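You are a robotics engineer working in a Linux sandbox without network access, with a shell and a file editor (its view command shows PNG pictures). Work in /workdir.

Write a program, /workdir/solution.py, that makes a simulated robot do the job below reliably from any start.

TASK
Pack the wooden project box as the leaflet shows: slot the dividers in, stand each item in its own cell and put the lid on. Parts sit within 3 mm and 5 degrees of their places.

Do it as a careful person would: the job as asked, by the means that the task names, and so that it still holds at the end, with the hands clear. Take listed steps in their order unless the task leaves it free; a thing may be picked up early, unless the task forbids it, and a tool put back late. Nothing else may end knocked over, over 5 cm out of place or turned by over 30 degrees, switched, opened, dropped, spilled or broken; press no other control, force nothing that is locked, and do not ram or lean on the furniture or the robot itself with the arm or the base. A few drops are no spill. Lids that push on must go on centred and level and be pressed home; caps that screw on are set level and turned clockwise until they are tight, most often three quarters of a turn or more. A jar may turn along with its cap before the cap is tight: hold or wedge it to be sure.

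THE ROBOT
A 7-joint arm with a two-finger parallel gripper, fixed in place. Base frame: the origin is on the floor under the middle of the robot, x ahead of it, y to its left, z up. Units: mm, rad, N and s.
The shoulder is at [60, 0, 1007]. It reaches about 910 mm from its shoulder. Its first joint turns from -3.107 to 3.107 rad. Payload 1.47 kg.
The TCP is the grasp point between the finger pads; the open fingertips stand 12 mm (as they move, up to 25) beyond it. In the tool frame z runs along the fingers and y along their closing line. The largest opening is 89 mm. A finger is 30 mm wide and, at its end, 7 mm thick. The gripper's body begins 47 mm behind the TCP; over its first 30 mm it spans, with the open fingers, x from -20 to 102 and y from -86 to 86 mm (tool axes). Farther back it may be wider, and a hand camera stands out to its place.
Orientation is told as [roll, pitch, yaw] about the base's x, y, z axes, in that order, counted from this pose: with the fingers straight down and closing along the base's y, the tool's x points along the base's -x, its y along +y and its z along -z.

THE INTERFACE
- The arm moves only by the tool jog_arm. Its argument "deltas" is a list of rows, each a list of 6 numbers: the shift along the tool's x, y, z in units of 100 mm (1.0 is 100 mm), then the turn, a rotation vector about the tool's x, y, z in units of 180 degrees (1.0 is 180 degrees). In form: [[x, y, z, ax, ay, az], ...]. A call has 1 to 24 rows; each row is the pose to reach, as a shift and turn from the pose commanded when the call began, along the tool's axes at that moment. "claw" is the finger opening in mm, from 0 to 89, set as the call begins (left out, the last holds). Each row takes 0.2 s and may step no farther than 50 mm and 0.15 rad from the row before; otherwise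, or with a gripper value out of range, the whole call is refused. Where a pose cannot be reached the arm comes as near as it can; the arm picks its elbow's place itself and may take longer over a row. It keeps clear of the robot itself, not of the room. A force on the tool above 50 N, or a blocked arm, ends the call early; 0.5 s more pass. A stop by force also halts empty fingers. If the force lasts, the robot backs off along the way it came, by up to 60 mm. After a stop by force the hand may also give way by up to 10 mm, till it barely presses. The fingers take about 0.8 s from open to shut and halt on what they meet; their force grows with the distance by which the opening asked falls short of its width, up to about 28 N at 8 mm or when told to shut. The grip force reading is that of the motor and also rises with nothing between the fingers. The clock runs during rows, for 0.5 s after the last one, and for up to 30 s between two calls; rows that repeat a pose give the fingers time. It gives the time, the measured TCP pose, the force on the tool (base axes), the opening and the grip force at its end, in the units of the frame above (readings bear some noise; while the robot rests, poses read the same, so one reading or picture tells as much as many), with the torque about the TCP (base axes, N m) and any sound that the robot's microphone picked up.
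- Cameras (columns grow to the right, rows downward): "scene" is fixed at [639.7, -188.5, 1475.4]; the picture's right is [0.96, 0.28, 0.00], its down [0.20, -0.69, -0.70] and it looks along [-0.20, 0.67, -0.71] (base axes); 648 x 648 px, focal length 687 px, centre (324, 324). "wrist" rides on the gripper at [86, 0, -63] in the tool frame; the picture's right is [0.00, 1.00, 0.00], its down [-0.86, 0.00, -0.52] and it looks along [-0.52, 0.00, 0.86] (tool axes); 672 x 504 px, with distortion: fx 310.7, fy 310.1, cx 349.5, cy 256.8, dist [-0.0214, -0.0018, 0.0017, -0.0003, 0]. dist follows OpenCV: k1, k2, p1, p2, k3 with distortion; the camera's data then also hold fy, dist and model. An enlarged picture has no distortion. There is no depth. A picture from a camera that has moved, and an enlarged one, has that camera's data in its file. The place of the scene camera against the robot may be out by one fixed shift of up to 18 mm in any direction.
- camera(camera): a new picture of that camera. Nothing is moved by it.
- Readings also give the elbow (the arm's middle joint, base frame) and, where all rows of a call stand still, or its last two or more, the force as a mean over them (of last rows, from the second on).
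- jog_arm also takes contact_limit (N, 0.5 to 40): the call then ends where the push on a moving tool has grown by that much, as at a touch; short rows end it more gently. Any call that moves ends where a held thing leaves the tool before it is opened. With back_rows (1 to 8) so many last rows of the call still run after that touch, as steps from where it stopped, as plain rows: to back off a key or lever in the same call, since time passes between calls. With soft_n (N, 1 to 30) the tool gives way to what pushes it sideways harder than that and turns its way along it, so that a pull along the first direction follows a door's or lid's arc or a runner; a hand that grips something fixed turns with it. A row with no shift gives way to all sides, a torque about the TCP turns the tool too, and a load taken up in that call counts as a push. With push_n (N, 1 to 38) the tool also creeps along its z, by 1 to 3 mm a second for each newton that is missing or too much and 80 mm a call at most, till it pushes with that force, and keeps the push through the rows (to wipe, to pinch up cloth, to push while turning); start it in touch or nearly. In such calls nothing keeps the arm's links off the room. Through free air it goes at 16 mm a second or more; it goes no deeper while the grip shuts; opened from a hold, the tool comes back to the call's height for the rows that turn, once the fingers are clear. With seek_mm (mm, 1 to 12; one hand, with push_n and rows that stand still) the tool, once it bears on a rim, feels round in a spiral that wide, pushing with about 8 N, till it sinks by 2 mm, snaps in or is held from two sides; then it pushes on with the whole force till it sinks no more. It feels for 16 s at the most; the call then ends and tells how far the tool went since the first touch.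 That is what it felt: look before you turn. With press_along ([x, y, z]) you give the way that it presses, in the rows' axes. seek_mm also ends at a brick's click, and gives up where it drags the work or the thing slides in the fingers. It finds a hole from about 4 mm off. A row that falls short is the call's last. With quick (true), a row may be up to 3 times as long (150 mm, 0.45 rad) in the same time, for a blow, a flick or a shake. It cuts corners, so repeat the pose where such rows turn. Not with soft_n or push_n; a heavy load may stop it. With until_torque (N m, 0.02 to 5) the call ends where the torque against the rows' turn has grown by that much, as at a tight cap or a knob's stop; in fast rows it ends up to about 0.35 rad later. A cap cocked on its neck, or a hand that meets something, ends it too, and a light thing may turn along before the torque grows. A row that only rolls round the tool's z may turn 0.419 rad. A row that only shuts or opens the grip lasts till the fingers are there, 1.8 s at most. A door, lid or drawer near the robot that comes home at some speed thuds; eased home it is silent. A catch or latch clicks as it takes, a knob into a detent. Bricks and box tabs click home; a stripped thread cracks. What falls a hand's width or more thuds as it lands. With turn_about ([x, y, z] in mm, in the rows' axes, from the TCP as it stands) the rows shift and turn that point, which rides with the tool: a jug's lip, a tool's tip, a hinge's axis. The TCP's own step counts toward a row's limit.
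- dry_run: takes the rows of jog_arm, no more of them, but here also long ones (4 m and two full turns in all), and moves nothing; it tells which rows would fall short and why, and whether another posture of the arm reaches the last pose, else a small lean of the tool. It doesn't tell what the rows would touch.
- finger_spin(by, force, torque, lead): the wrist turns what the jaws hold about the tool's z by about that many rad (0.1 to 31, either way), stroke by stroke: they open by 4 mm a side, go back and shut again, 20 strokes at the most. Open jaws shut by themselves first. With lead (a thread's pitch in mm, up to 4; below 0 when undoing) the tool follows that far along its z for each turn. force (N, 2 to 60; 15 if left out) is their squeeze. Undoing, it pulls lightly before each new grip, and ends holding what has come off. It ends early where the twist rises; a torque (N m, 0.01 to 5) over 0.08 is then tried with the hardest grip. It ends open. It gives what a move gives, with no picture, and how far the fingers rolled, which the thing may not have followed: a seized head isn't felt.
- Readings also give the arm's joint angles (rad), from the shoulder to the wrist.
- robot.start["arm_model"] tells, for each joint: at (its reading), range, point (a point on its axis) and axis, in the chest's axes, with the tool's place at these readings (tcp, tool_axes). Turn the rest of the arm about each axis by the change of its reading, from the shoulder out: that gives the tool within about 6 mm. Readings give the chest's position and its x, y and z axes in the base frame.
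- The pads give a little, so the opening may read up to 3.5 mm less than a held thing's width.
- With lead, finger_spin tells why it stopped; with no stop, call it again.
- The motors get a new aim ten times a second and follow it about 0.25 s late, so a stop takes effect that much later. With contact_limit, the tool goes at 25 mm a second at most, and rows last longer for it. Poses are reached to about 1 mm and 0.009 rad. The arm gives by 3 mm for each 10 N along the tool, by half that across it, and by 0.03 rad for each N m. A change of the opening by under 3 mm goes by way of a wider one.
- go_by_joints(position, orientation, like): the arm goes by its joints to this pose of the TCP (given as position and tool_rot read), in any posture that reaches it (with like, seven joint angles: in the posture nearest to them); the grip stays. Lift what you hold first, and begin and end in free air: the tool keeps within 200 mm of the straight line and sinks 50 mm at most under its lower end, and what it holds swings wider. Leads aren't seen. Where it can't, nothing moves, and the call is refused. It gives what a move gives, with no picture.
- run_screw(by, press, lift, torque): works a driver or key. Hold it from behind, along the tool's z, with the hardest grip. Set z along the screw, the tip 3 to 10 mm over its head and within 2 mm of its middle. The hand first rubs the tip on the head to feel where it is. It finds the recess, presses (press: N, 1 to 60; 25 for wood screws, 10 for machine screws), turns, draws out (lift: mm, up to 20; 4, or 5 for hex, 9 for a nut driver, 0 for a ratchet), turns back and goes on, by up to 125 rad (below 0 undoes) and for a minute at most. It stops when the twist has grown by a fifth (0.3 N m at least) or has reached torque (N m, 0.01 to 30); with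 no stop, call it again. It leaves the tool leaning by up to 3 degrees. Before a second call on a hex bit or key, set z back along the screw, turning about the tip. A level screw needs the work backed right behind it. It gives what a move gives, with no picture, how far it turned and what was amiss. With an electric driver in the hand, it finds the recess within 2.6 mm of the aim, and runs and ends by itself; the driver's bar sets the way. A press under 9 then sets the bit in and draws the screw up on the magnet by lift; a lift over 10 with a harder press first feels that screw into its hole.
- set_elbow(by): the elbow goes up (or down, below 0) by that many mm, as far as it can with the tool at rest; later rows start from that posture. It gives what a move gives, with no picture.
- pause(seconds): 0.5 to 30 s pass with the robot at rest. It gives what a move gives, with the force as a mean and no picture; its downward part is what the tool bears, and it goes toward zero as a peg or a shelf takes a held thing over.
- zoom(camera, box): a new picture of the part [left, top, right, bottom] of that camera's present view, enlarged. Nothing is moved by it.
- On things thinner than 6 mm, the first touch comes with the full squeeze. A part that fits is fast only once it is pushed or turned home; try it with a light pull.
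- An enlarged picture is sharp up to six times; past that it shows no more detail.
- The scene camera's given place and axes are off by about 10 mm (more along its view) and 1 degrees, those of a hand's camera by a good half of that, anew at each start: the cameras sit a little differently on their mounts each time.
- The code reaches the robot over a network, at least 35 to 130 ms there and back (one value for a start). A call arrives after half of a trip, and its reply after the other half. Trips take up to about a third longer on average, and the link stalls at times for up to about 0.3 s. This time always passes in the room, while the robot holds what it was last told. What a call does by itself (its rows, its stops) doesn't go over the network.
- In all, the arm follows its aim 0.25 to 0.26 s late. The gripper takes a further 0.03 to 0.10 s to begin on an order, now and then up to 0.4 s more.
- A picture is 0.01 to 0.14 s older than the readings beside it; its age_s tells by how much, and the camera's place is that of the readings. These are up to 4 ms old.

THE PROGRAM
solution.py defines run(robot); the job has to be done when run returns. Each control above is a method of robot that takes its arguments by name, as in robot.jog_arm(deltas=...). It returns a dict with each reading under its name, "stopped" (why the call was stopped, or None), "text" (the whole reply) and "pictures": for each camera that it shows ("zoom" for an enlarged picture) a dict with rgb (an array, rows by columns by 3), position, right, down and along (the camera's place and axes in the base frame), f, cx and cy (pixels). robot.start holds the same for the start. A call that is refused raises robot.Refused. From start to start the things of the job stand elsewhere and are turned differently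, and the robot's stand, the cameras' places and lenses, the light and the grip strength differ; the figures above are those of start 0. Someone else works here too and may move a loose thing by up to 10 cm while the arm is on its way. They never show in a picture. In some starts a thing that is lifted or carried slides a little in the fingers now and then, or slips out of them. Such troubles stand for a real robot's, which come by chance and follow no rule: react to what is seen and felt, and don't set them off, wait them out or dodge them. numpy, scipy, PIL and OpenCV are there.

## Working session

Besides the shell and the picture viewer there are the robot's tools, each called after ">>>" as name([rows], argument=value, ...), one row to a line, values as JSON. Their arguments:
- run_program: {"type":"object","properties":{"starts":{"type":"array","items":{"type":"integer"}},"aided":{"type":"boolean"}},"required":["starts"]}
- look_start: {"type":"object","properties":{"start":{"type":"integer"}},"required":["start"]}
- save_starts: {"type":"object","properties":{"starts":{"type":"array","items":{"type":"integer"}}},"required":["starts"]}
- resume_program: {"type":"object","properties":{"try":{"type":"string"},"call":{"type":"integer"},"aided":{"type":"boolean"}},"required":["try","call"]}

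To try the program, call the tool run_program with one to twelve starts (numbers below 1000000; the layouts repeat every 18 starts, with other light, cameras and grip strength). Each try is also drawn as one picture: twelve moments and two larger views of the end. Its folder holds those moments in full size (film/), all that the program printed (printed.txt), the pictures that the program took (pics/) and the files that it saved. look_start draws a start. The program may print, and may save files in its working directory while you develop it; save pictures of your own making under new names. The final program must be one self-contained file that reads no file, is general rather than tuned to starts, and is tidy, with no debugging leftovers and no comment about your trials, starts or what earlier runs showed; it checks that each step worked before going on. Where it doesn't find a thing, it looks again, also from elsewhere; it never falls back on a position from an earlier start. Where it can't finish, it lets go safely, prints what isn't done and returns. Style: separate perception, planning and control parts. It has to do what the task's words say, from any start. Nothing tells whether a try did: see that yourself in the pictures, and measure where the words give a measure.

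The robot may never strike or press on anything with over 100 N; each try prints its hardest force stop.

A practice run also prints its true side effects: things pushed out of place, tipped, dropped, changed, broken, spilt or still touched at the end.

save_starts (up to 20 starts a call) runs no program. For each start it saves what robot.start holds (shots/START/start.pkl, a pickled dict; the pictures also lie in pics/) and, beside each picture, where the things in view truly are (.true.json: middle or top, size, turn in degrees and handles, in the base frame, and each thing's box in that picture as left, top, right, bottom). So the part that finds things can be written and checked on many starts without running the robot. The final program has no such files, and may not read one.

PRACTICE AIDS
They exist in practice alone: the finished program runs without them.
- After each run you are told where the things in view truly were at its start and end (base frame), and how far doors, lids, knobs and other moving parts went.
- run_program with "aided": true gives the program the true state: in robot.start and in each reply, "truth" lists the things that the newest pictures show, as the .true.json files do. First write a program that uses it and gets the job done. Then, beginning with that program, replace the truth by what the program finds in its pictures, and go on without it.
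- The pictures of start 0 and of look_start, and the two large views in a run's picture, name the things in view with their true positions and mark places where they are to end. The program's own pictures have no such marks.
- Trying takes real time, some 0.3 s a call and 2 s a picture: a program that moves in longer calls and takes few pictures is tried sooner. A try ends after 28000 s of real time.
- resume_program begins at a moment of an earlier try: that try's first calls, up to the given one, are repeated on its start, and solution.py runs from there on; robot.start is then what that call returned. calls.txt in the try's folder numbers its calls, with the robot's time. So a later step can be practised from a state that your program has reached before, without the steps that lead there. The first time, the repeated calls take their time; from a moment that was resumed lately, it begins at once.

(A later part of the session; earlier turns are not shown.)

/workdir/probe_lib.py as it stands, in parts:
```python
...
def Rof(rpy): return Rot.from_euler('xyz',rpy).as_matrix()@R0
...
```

View /workdir/v/a.png

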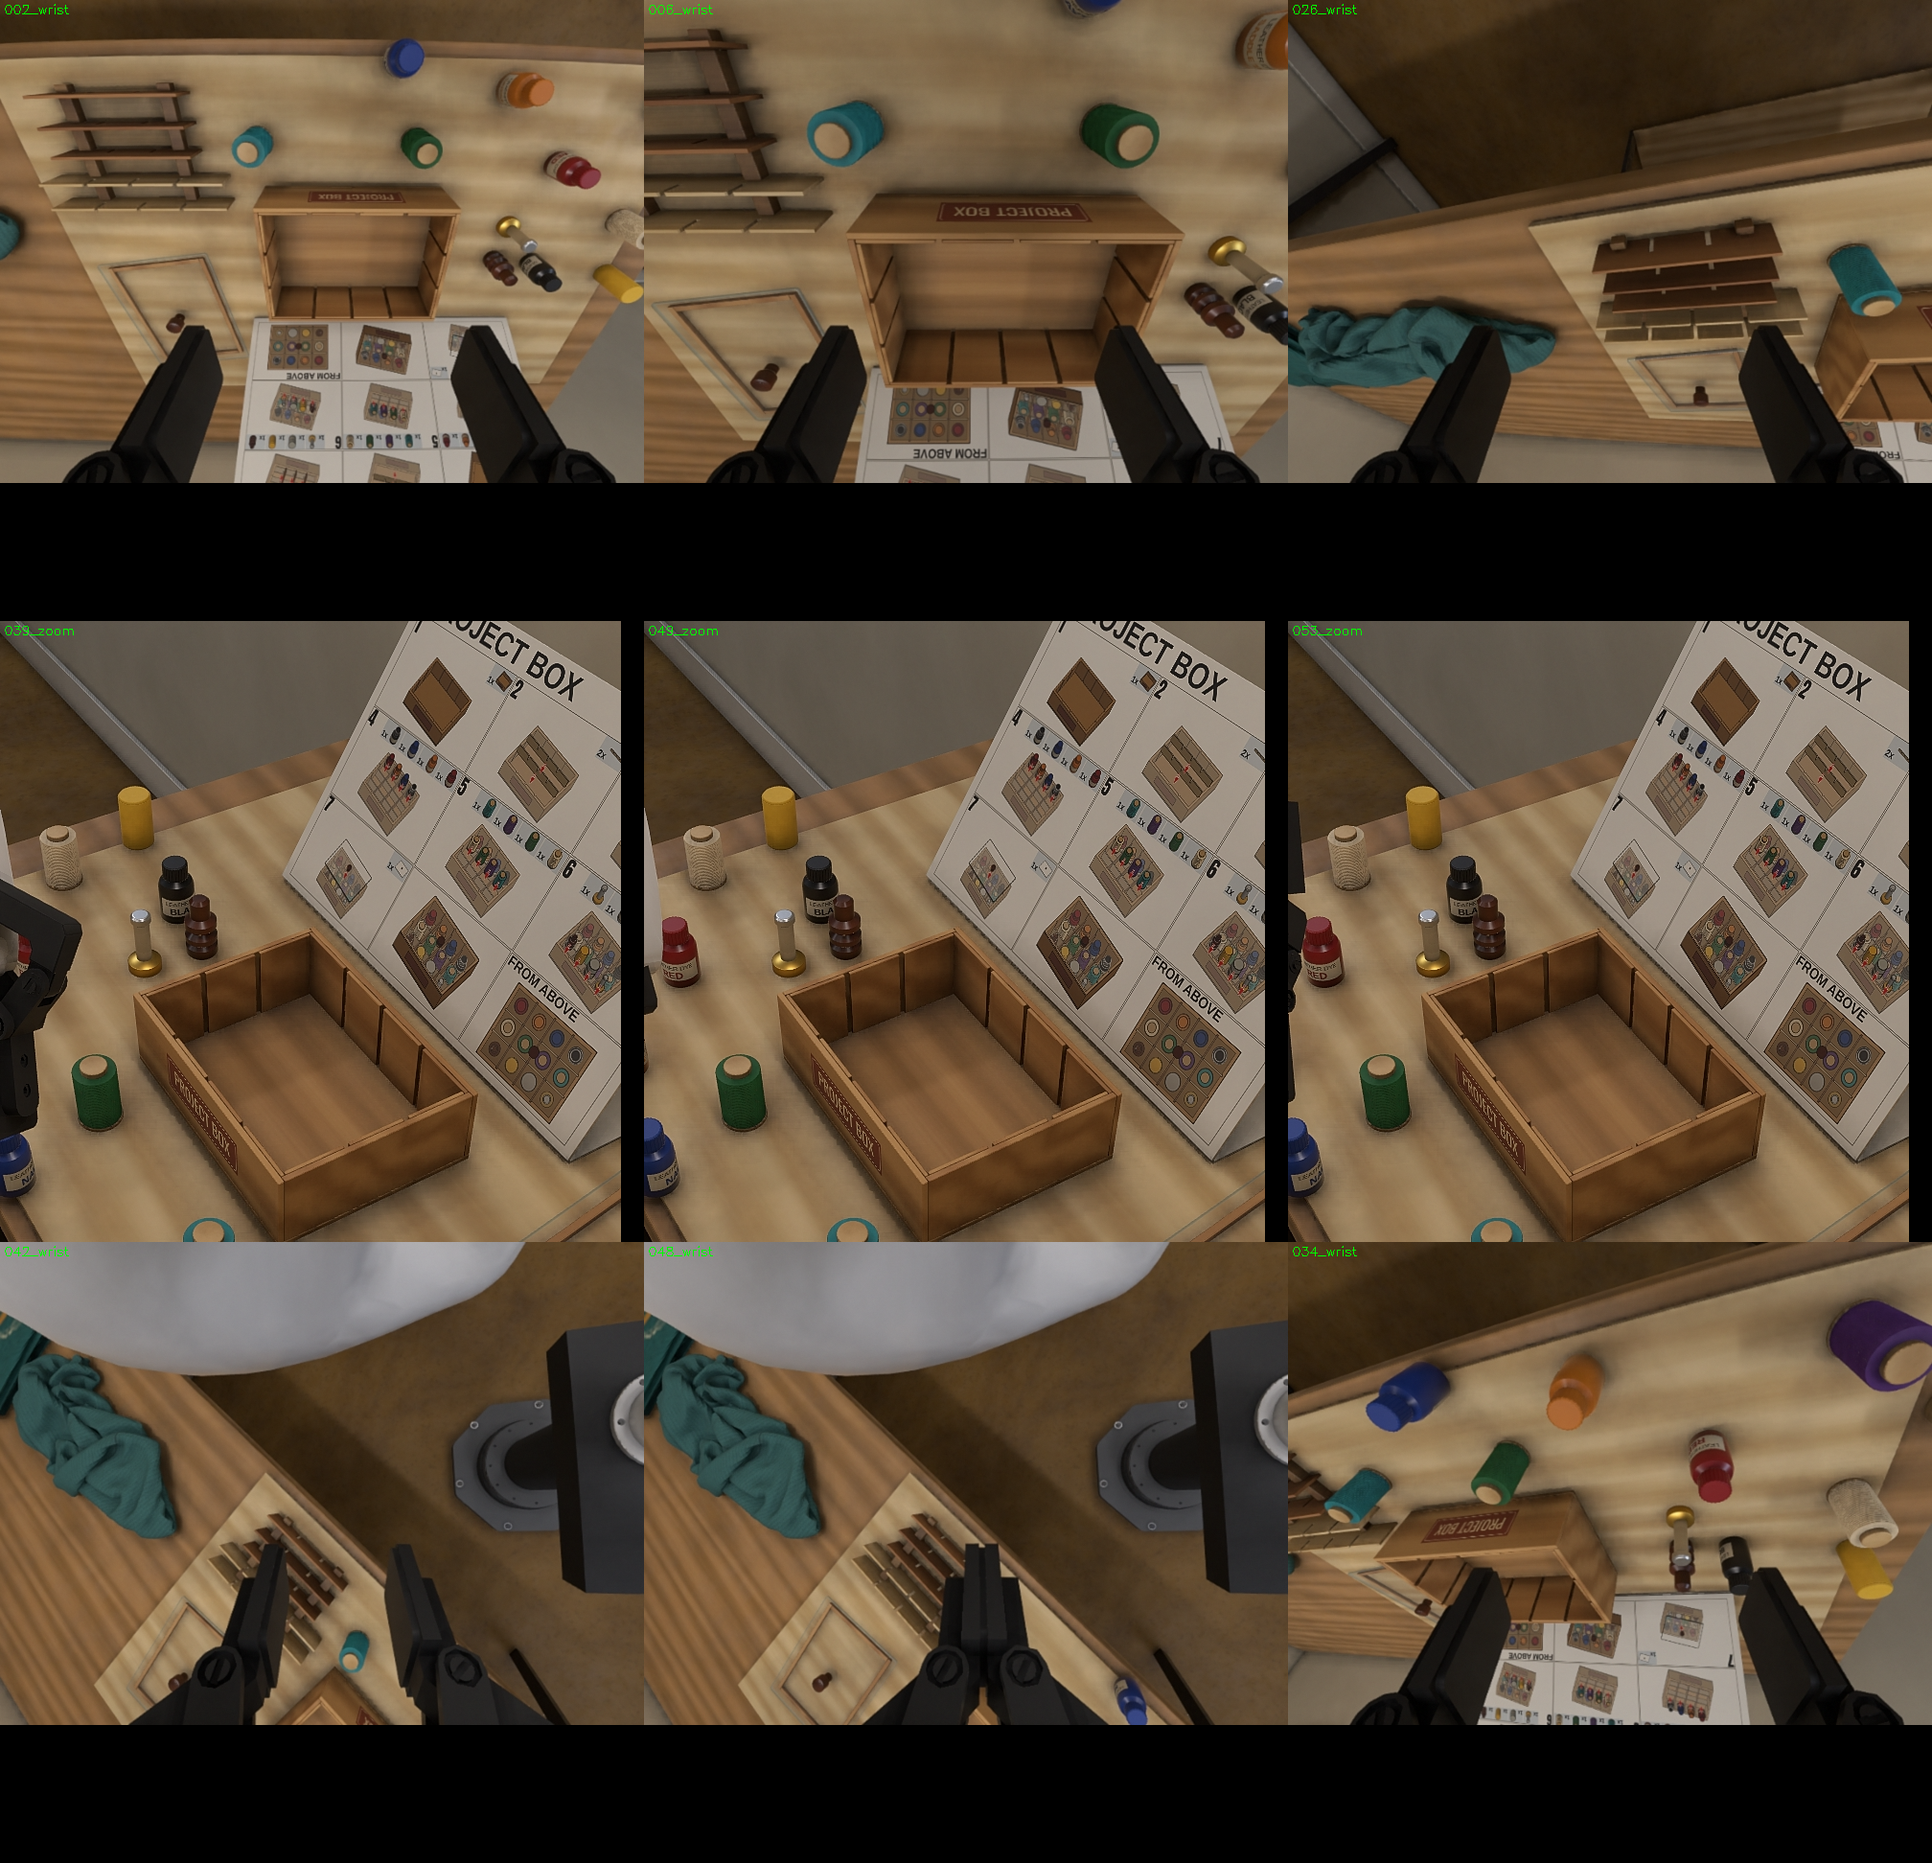

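```bash
cd /workdir; cat > ba0.py <<'E'
import pickle,sys,cv2,numpy as np
from probe_lib import *
from scipy.optimize import least_squares
L=[l for l in pickle.load(open(sys.argv[1],'rb')) if l['cam']=='wrist' and l['box'] is None][:int(sys.argv[2])]
sift=cv2.SIFT_create(contrastThreshold=0.02)
V=[]
for l in L:
    p=l['pic']; Rc=np.array([p['right'],p['down'],p['along']]).T; Rt=Rof(l['rot'])
    print(np.round(Rt.T@(p['position']-l['pos']),2),np.round(Rot.from_matrix(Rt.T@Rc).as_rotvec(),4))
    g=cv2.cvtColor(p['rgb'],cv2.COLOR_RGB2GRAY)
    m=cv2.erode((cv2.morphologyEx((g<35).astype(np.uint8),cv2.MORPH_OPEN,np.ones((15,15)))==0).astype(np.uint8),np.ones((21,21)))
    k,d=sift.detectAndCompute(g,m)
    uv=np.array([q.pt for q in k])+0.25
    K=np.array([[p['f'],0,p['cx']],[0,p['fy'],p['cy']],[0,0,1]])
    n=cv2.undistortPoints(uv[:,None],K,p['dist'])[:,0]
    V.append((p['position'],Rot.from_matrix(Rc).as_matrix(),n,d))
bf=cv2.BFMatcher(); M=[]
for i in range(len(V)):
  for j in range(i):
    for a,b in bf.knnMatch(V[i][3],V[j][3],k=2):
        if a.distance<0.7*b.distance: M.append((i,j,*V[i][2][a.queryIdx],*V[j][2][a.trainIdx]))
M=np.array(M); I=M[:,0].astype(int); J=M[:,1].astype(int); print(len(M))
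P=np.array([v[0] for v in V]); RR=np.array([v[1] for v in V])
def res(x):
    x=np.r_[x,np.zeros(9+6*len(V)-len(x))]; e=x[9:].reshape(-1,6)
    C=P+RR@x[:3]+e[:,:3]; R=RR@Rot.from_rotvec(x[3:6]/100+e[:,3:]/100).as_matrix()
    def ray(n,I): 
        n=n*(1+x[6]/100)+x[7:9]/310
        d=np.einsum('nij,nj->ni',R[I],np.c_[n,np.ones(len(n))]); return d/np.linalg.norm(d,axis=1)[:,None]
    a=ray(M[:,2:4],I); b=ray(M[:,4:6],J); t=C[J]-C[I]
    e=np.einsum('ni,ni->n',np.cross(a,b),t)
    return 310*e/np.sqrt((np.cross(t,a)**2).sum(1)+(np.cross(t,b)**2).sum(1))
for n in (6,7,9):
    x=np.zeros(n)
    for s in (3,1,.3): r=least_squares(res,x,loss='cauchy',f_scale=s); x=r.x
    print(np.round(x,2),np.median(abs(res(x))),np.round(np.sqrt(np.diag(np.linalg.inv(r.jac.T@r.jac)))*.25,2))
x=np.r_[x,np.zeros(6*len(V))]
w=np.tile([.5,.5,.5,2,2,2],len(V))
r=least_squares(lambda x:np.r_[res(x),x[9:]*w*.3],x,loss='cauchy',f_scale=.3);x=r.x
print(np.round(x[:9],2),np.median(abs(res(x)))); print(np.round(x[9:].reshape(-1,6),2))
E
python3 ba0.py runs/003_start0/probe1.pkl 14
```

```text
[ 85.65   0.25 -62.97] [-0.4247 -0.4272  1.5288]
[ 85.98   0.43 -63.1 ] [-0.4263 -0.4275  1.5273]
[ 85.12   0.21 -63.67] [-0.425  -0.4254  1.5295]
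[ 85.89  -0.33 -62.76] [-0.4234 -0.4262  1.5299]
[ 86.09  -0.13 -62.83] [-0.4266 -0.4264  1.5264]
[ 86.55   0.49 -63.31] [-0.4267 -0.4262  1.5284]
[ 86.83  -0.6  -63.74] [-0.4265 -0.4223  1.5254]
[ 86.    0.4 -63.4] [-0.4255 -0.4264  1.5282]
[ 85.64   0.54 -62.85] [-0.4253 -0.4266  1.5294]
[ 86.     0.54 -63.18] [-0.4256 -0.4268  1.5289]
[ 8.666e+01 -8.000e-02 -6.310e+01] [-0.4275 -0.4255  1.5292]
[ 86.21   0.36 -63.29] [-0.4242 -0.4274  1.5288]
[ 85.98   0.12 -62.91] [-0.4262 -0.4262  1.5294]
[ 85.65   0.22 -63.14] [-0.4254 -0.4283  1.5276]
5538
[-2.77 -4.56 -1.41 -0.15  1.16 -0.27] 0.26627191936720096 [0.07 0.1  0.07 0.02 0.02 0.01]
[-2.79 -4.49 -1.24 -0.13  1.17 -0.27  0.06] 0.26638628912626827 [0.07 0.12 0.18 0.03 0.02 0.01 0.06]
[-3.03 -4.27 -1.31 -0.22  1.12 -0.26  0.01  0.41 -0.49] 0.2613154478705064 [0.09 0.13 0.19 0.03 0.03 0.01 0.06 0.11 0.11]
[-2.92 -5.52 -1.01 -0.17  1.26 -0.22 -0.09  0.04  0.23] 0.23546042853205856
[[ 0.26  0.03  0.11  0.08  0.07 -0.02]
 [ 0.16  0.19  0.2   0.02  0.01 -0.06]
 [ 0.07 -0.18  0.02 -0.07 -0.02 -0.2 ]
 [-0.48  0.1   0.97  0.08  0.03 -0.03]
 [ 0.14 -0.21  1.33  0.27  0.06 -0.06]
 [ 0.17  0.08 -0.17  0.01 -0.13  0.1 ]
 [ 0.15 -0.15 -0.73 -0.08 -0.07  0.27]
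 [ 0.34 -0.42 -0.96 -0.24  0.07  0.03]
 [-0.32  0.01 -0.02 -0.    0.   -0.01]
 [ 0.82  0.68  0.23  0.07  0.13 -0.07]
 [ 0.12  0.41  0.17  0.03 -0.14  0.12]
 [-0.14 -0.61 -0.95 -0.15  0.16  0.09]
 [-0.56  0.77  3.58  0.64 -0.23 -0.22]
 [-0.77 -0.63 -1.24 -0.43  0.05  0.05]]
```

```bash
cd /workdir; cat > probe_lib.py <<'E'
import numpy as np, pickle, time
from scipy.spatial.transform import Rotation as Rot
from scipy.optimize import least_squares
R0=np.diag([-1.,1,-1]); Z=np.array([0,0,1.])
def LOG(*a): print(*a,file=open('log.txt','a'))
def Rof(rpy): return Rot.from_euler('xyz',rpy).as_matrix()@R0
def Rz(a): return Rot.from_rotvec([0,0,a]).as_matrix()
def down(yaw,pitch=0,roll=0): return Rz(yaw)@Rot.from_euler('xy',[roll,pitch]).as_matrix()@R0
class Arm:
    def __init__(s,robot):
        s.r=robot; s.last=robot.start; s.p=np.array(robot.start['position']); s.R=Rof(robot.start['tool_rot']); s.log=[]; s.m=robot.start['arm_model']; s.ch=np.array(robot.start['chest position'])
    def fk(s,q):
        m=s.m; p=np.array(m['tcp']); R=np.array(m['tool_axes']).T
        for i in range(6,-1,-1):
            ax=np.array(m['axis'][i]); T=Rot.from_rotvec(ax/np.linalg.norm(ax)*(q[i]-m['at'][i])).as_matrix()
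            p=T@(p-m['point'][i])+m['point'][i]; R=T@R
        return p+s.ch,R
    def go(s,p,R=None,step=45,**kw):
        p=np.array(p,float); R=s.R if R is None else R
        rv=Rot.from_matrix(s.R.T@R).as_rotvec()
        n=int(max(1,np.ceil(np.linalg.norm(p-s.p)/step),np.ceil(np.linalg.norm(rv)/0.14)))
        poses=[(s.p+(p-s.p)*k/n,s.R@Rot.from_rotvec(rv*k/n).as_matrix()) for k in range(1,n+1)]
        poses+=[poses[-1]]*kw.pop('hold',1)
        for i in range(0,len(poses),24):
            ch=poses[i:i+24]
            rows=[list(s.R.T@(a-s.p)/100)+list(Rot.from_matrix(s.R.T@b).as_rotvec()/np.pi) for a,b in ch]
            t=time.time()
            s.last=s.r.jog_arm(deltas=rows,**kw); s.p,s.R=ch[-1]
            s.show('jog')
            if s.last['stopped'] or 'short' in s.last['text']:
                LOG(s.last['text']); s.p=np.array(s.last['position']); s.R=Rof(s.last['tool_rot']); break
        return s.last
    def show(s,w):
        fp,fR=s.fk(s.last['joint angles'])
        LOG(w,s.last['time_s'],np.round(np.array(s.last['position'])-s.p,1),np.round(1000*Rot.from_matrix(Rof(s.last['tool_rot'])@s.R.T).as_rotvec()),s.last['joint angles'],'fk',np.round(fp-s.last['position'],1),s.last['force'],s.last['opening'])
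    def wait(s,t):
        s.last=s.r.pause(seconds=t); s.show('  pause')
    def joints(s,p,R,like):
        s.last=s.r.go_by_joints(position=list(p),orientation=list(Rot.from_matrix(R@R0).as_euler('xyz')),like=list(like)); s.p=np.array(p,float); s.R=R; s.show('gbj')
    def pic(s,cam='wrist',box=None,wait=1.0):
        if wait: s.wait(wait)
        r=s.r.camera(camera=cam) if box is None else s.r.zoom(camera=cam,box=box)
        p=list(r['pictures'].values())[0]
        s.log.append(dict(pic=dict(p),cam=cam,box=box,pos=s.last['position'],rot=s.last['tool_rot'],opening=s.last['opening'],cmd=(s.p,s.R),q=s.last['joint angles'],truth=r.get('truth')))
        return r
    def scene_at(s,X,h):
        P=s.r.start['pictures']['scene']; d=X-P['position']; u=P['cx']+P['f']*(d@P['right'])/(d@P['along']); v=P['cy']+P['f']*(d@P['down'])/(d@P['along'])
        u=np.clip(u,h,648-h); v=np.clip(v,h,648-h)
        return s.pic('scene',[int(u-h),int(v-h),int(u+h),int(v+h)],wait=0)
E
cat probe_lib.py > solution.py; cat >> solution.py <<'E'
def run(robot):
    a=Arm(robot); c=np.array([481,438,0.]); y=np.pi/4
    fw=np.array([1,1,0])/2**.5; lf=np.array([-1,1,0])/2**.5
    LOG(a.scene_at(c+780*Z,50)['truth']); LOG(a.scene_at(c+200*fw+880*Z,50)['truth']); LOG(a.scene_at(np.array([770,377,767]),50)['truth']); LOG(a.scene_at(np.array([309,606,778]),20)['truth']);LOG(a.scene_at(np.array([574,199,767]),60)['truth'])
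    a.joints(c-100*fw+1050*Z,down(y),[.8,-.2,0,1.5,0,1.7,0]); LOG(a.last['text'])
    for k in range(4): a.wait(.5)
    a.pic()
    a.go(c-60*fw+930*Z,down(y))
    for k in range(4): a.wait(.5)
    a.pic()
    a.go(c+50*fw+950*Z,down(y,0.5)); a.pic(); a.pic(box=[142,100,558,412],wait=0)
    a.go(c-60*lf+930*Z,down(y+1.5)); a.pic()
    a.go(c-60*fw+980*Z,down(y+.5,-.2)); a.pic()
    a.go(c-60*fw+980*Z,down(y-.5,-.2)); a.pic()
    a.go(c+60*lf+930*Z,down(y-1.5)); a.pic()
    a.go(c-60*fw+100*lf+960*Z,down(y,0,-0.3)); a.pic()
    a.go(c-60*fw-100*lf+960*Z,down(y,0,0.3)); a.pic()
    a.go(c-100*fw-240*lf+900*Z,down(y)); a.pic()
    a.go(c-100*fw-240*lf+900*Z,down(y-1.57)); a.pic()
    a.go(c+140*fw-270*lf+930*Z,down(y)); a.pic()
    a.go(c-100*fw+200*lf+980*Z,down(y)); a.pic()
    a.go(c-100*fw+50*lf+980*Z,down(y,.3)); a.pic()
    a.go(c-40*fw+250*lf+940*Z,down(y+1.57)); a.pic()
    for yw in (0,1.57,-1.57):
        a.go(c+900*Z,down(y+yw*.5));a.go(c+860*Z,down(y+yw)); a.pic(); a.pic(box=[182,200,518,452],wait=0)
    for o in (89,40,20,0):
        r=a.go([560,200,1000],down(0.28+np.pi/2,0.7),claw=o,hold=5); a.pic()
        a.scene_at(a.p-60*a.R[:,2],170)
    r=a.go([560,200,1000],down(0.28,0,-0.7),claw=0,hold=5); a.wait(1); a.scene_at(a.p-60*a.R[:,2],170)
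    r=a.go([560,200,1000],down(0.28,0,-0.7),claw=89,hold=5); a.wait(1); a.scene_at(a.p-60*a.R[:,2],170)
    a.go([400,280,900],down(y),claw=0)
    for o in (0,10,20,30,40,50):
        a.go([390,300,785],down(y),claw=o,hold=3); a.go([390,300,755],step=1.4,contact_limit=3); a.wait(1); a.go(a.p,hold=2);a.go(a.p+Z*.5,hold=4);a.go(a.p+Z*.5,hold=4);a.go(a.p+Z*.5,hold=4);a.go(a.p+Z*5)
    a.go([400,280,900])
    pickle.dump(a.log,open('probe.pkl','wb'))
E
```

```text
(no output)
```

>>> run_program(starts=[0], aided=true)

```text
start 0: the program ran to its end; ended at 200 s after 146 calls; force stops 0; side effects: none; picture: runs/004_start0/film.png
truly, at the start (base frame, mm): long divider middle [596.0, 221.0, 767.0], turned -45.0 degrees; long divider middle [618.0, 243.0, 767.0], turned -45.0 degrees; short divider middle [530.0, 155.0, 767.0], turned -45.0 degrees; short divider middle [552.0, 177.0, 767.0], turned -45.0 degrees; short divider middle [574.0, 199.0, 767.0], turned -45.0 degrees; small dye bottle middle [222.0, 570.0, 778.0], turned -3.0 degrees; small dye bottle middle [224.0, 452.0, 778.0], turned 75.0 degrees; small dye bottle middle [295.0, 346.0, 778.0], turned 95.0 degrees; small dye bottle middle [314.0, 686.0, 778.0], turned 50.0 degrees; waxed thread spool middle [191.0, 710.0, 777.0], turned -153.0 degrees; waxed thread spool middle [334.0, 426.0, 777.0], turned 89.0 degrees; waxed thread spool middle [102.0, 588.0, 777.0], turned 114.0 degrees; waxed thread spool middle [464.0, 295.0, 777.0], turned 23.0 degrees; edge slicker middle [352.0, 640.0, 778.0], turned -120.0 degrees; beeswax stick middle [239.0, 789.0, 776.0], turned -32.0 degrees; rivet tin middle [95.0, 696.0, 767.0], turned 124.0 degrees
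truly, at the end (base frame, mm): long divider middle [596.0, 221.0, 767.0], turned -45.0 degrees; long divider middle [618.0, 243.0, 767.0], turned -45.0 degrees; short divider middle [530.0, 155.0, 767.0], turned -45.0 degrees; short divider middle [552.0, 177.0, 767.0], turned -45.0 degrees; short divider middle [574.0, 199.0, 767.0], turned -45.0 degrees; small dye bottle middle [222.0, 570.0, 778.0], turned -3.0 degrees; small dye bottle middle [224.0, 453.0, 778.0], turned 75.0 degrees; small dye bottle middle [295.0, 346.0, 778.0], turned 95.0 degrees; small dye bottle middle [314.0, 686.0, 778.0], turned 50.0 degrees; waxed thread spool middle [191.0, 710.0, 777.0], turned -153.0 degrees; waxed thread spool middle [334.0, 426.0, 777.0], turned 89.0 degrees; waxed thread spool middle [102.0, 588.0, 777.0], turned 114.0 degrees; waxed thread spool middle [464.0, 295.0, 777.0], turned 23.0 degrees; edge slicker middle [352.0, 640.0, 778.0], turned -120.0 degrees; beeswax stick middle [239.0, 789.0, 776.0], turned -32.0 degrees; short leather stamp middle [309.0, 606.0, 778.0], turned 158.0 degrees
```

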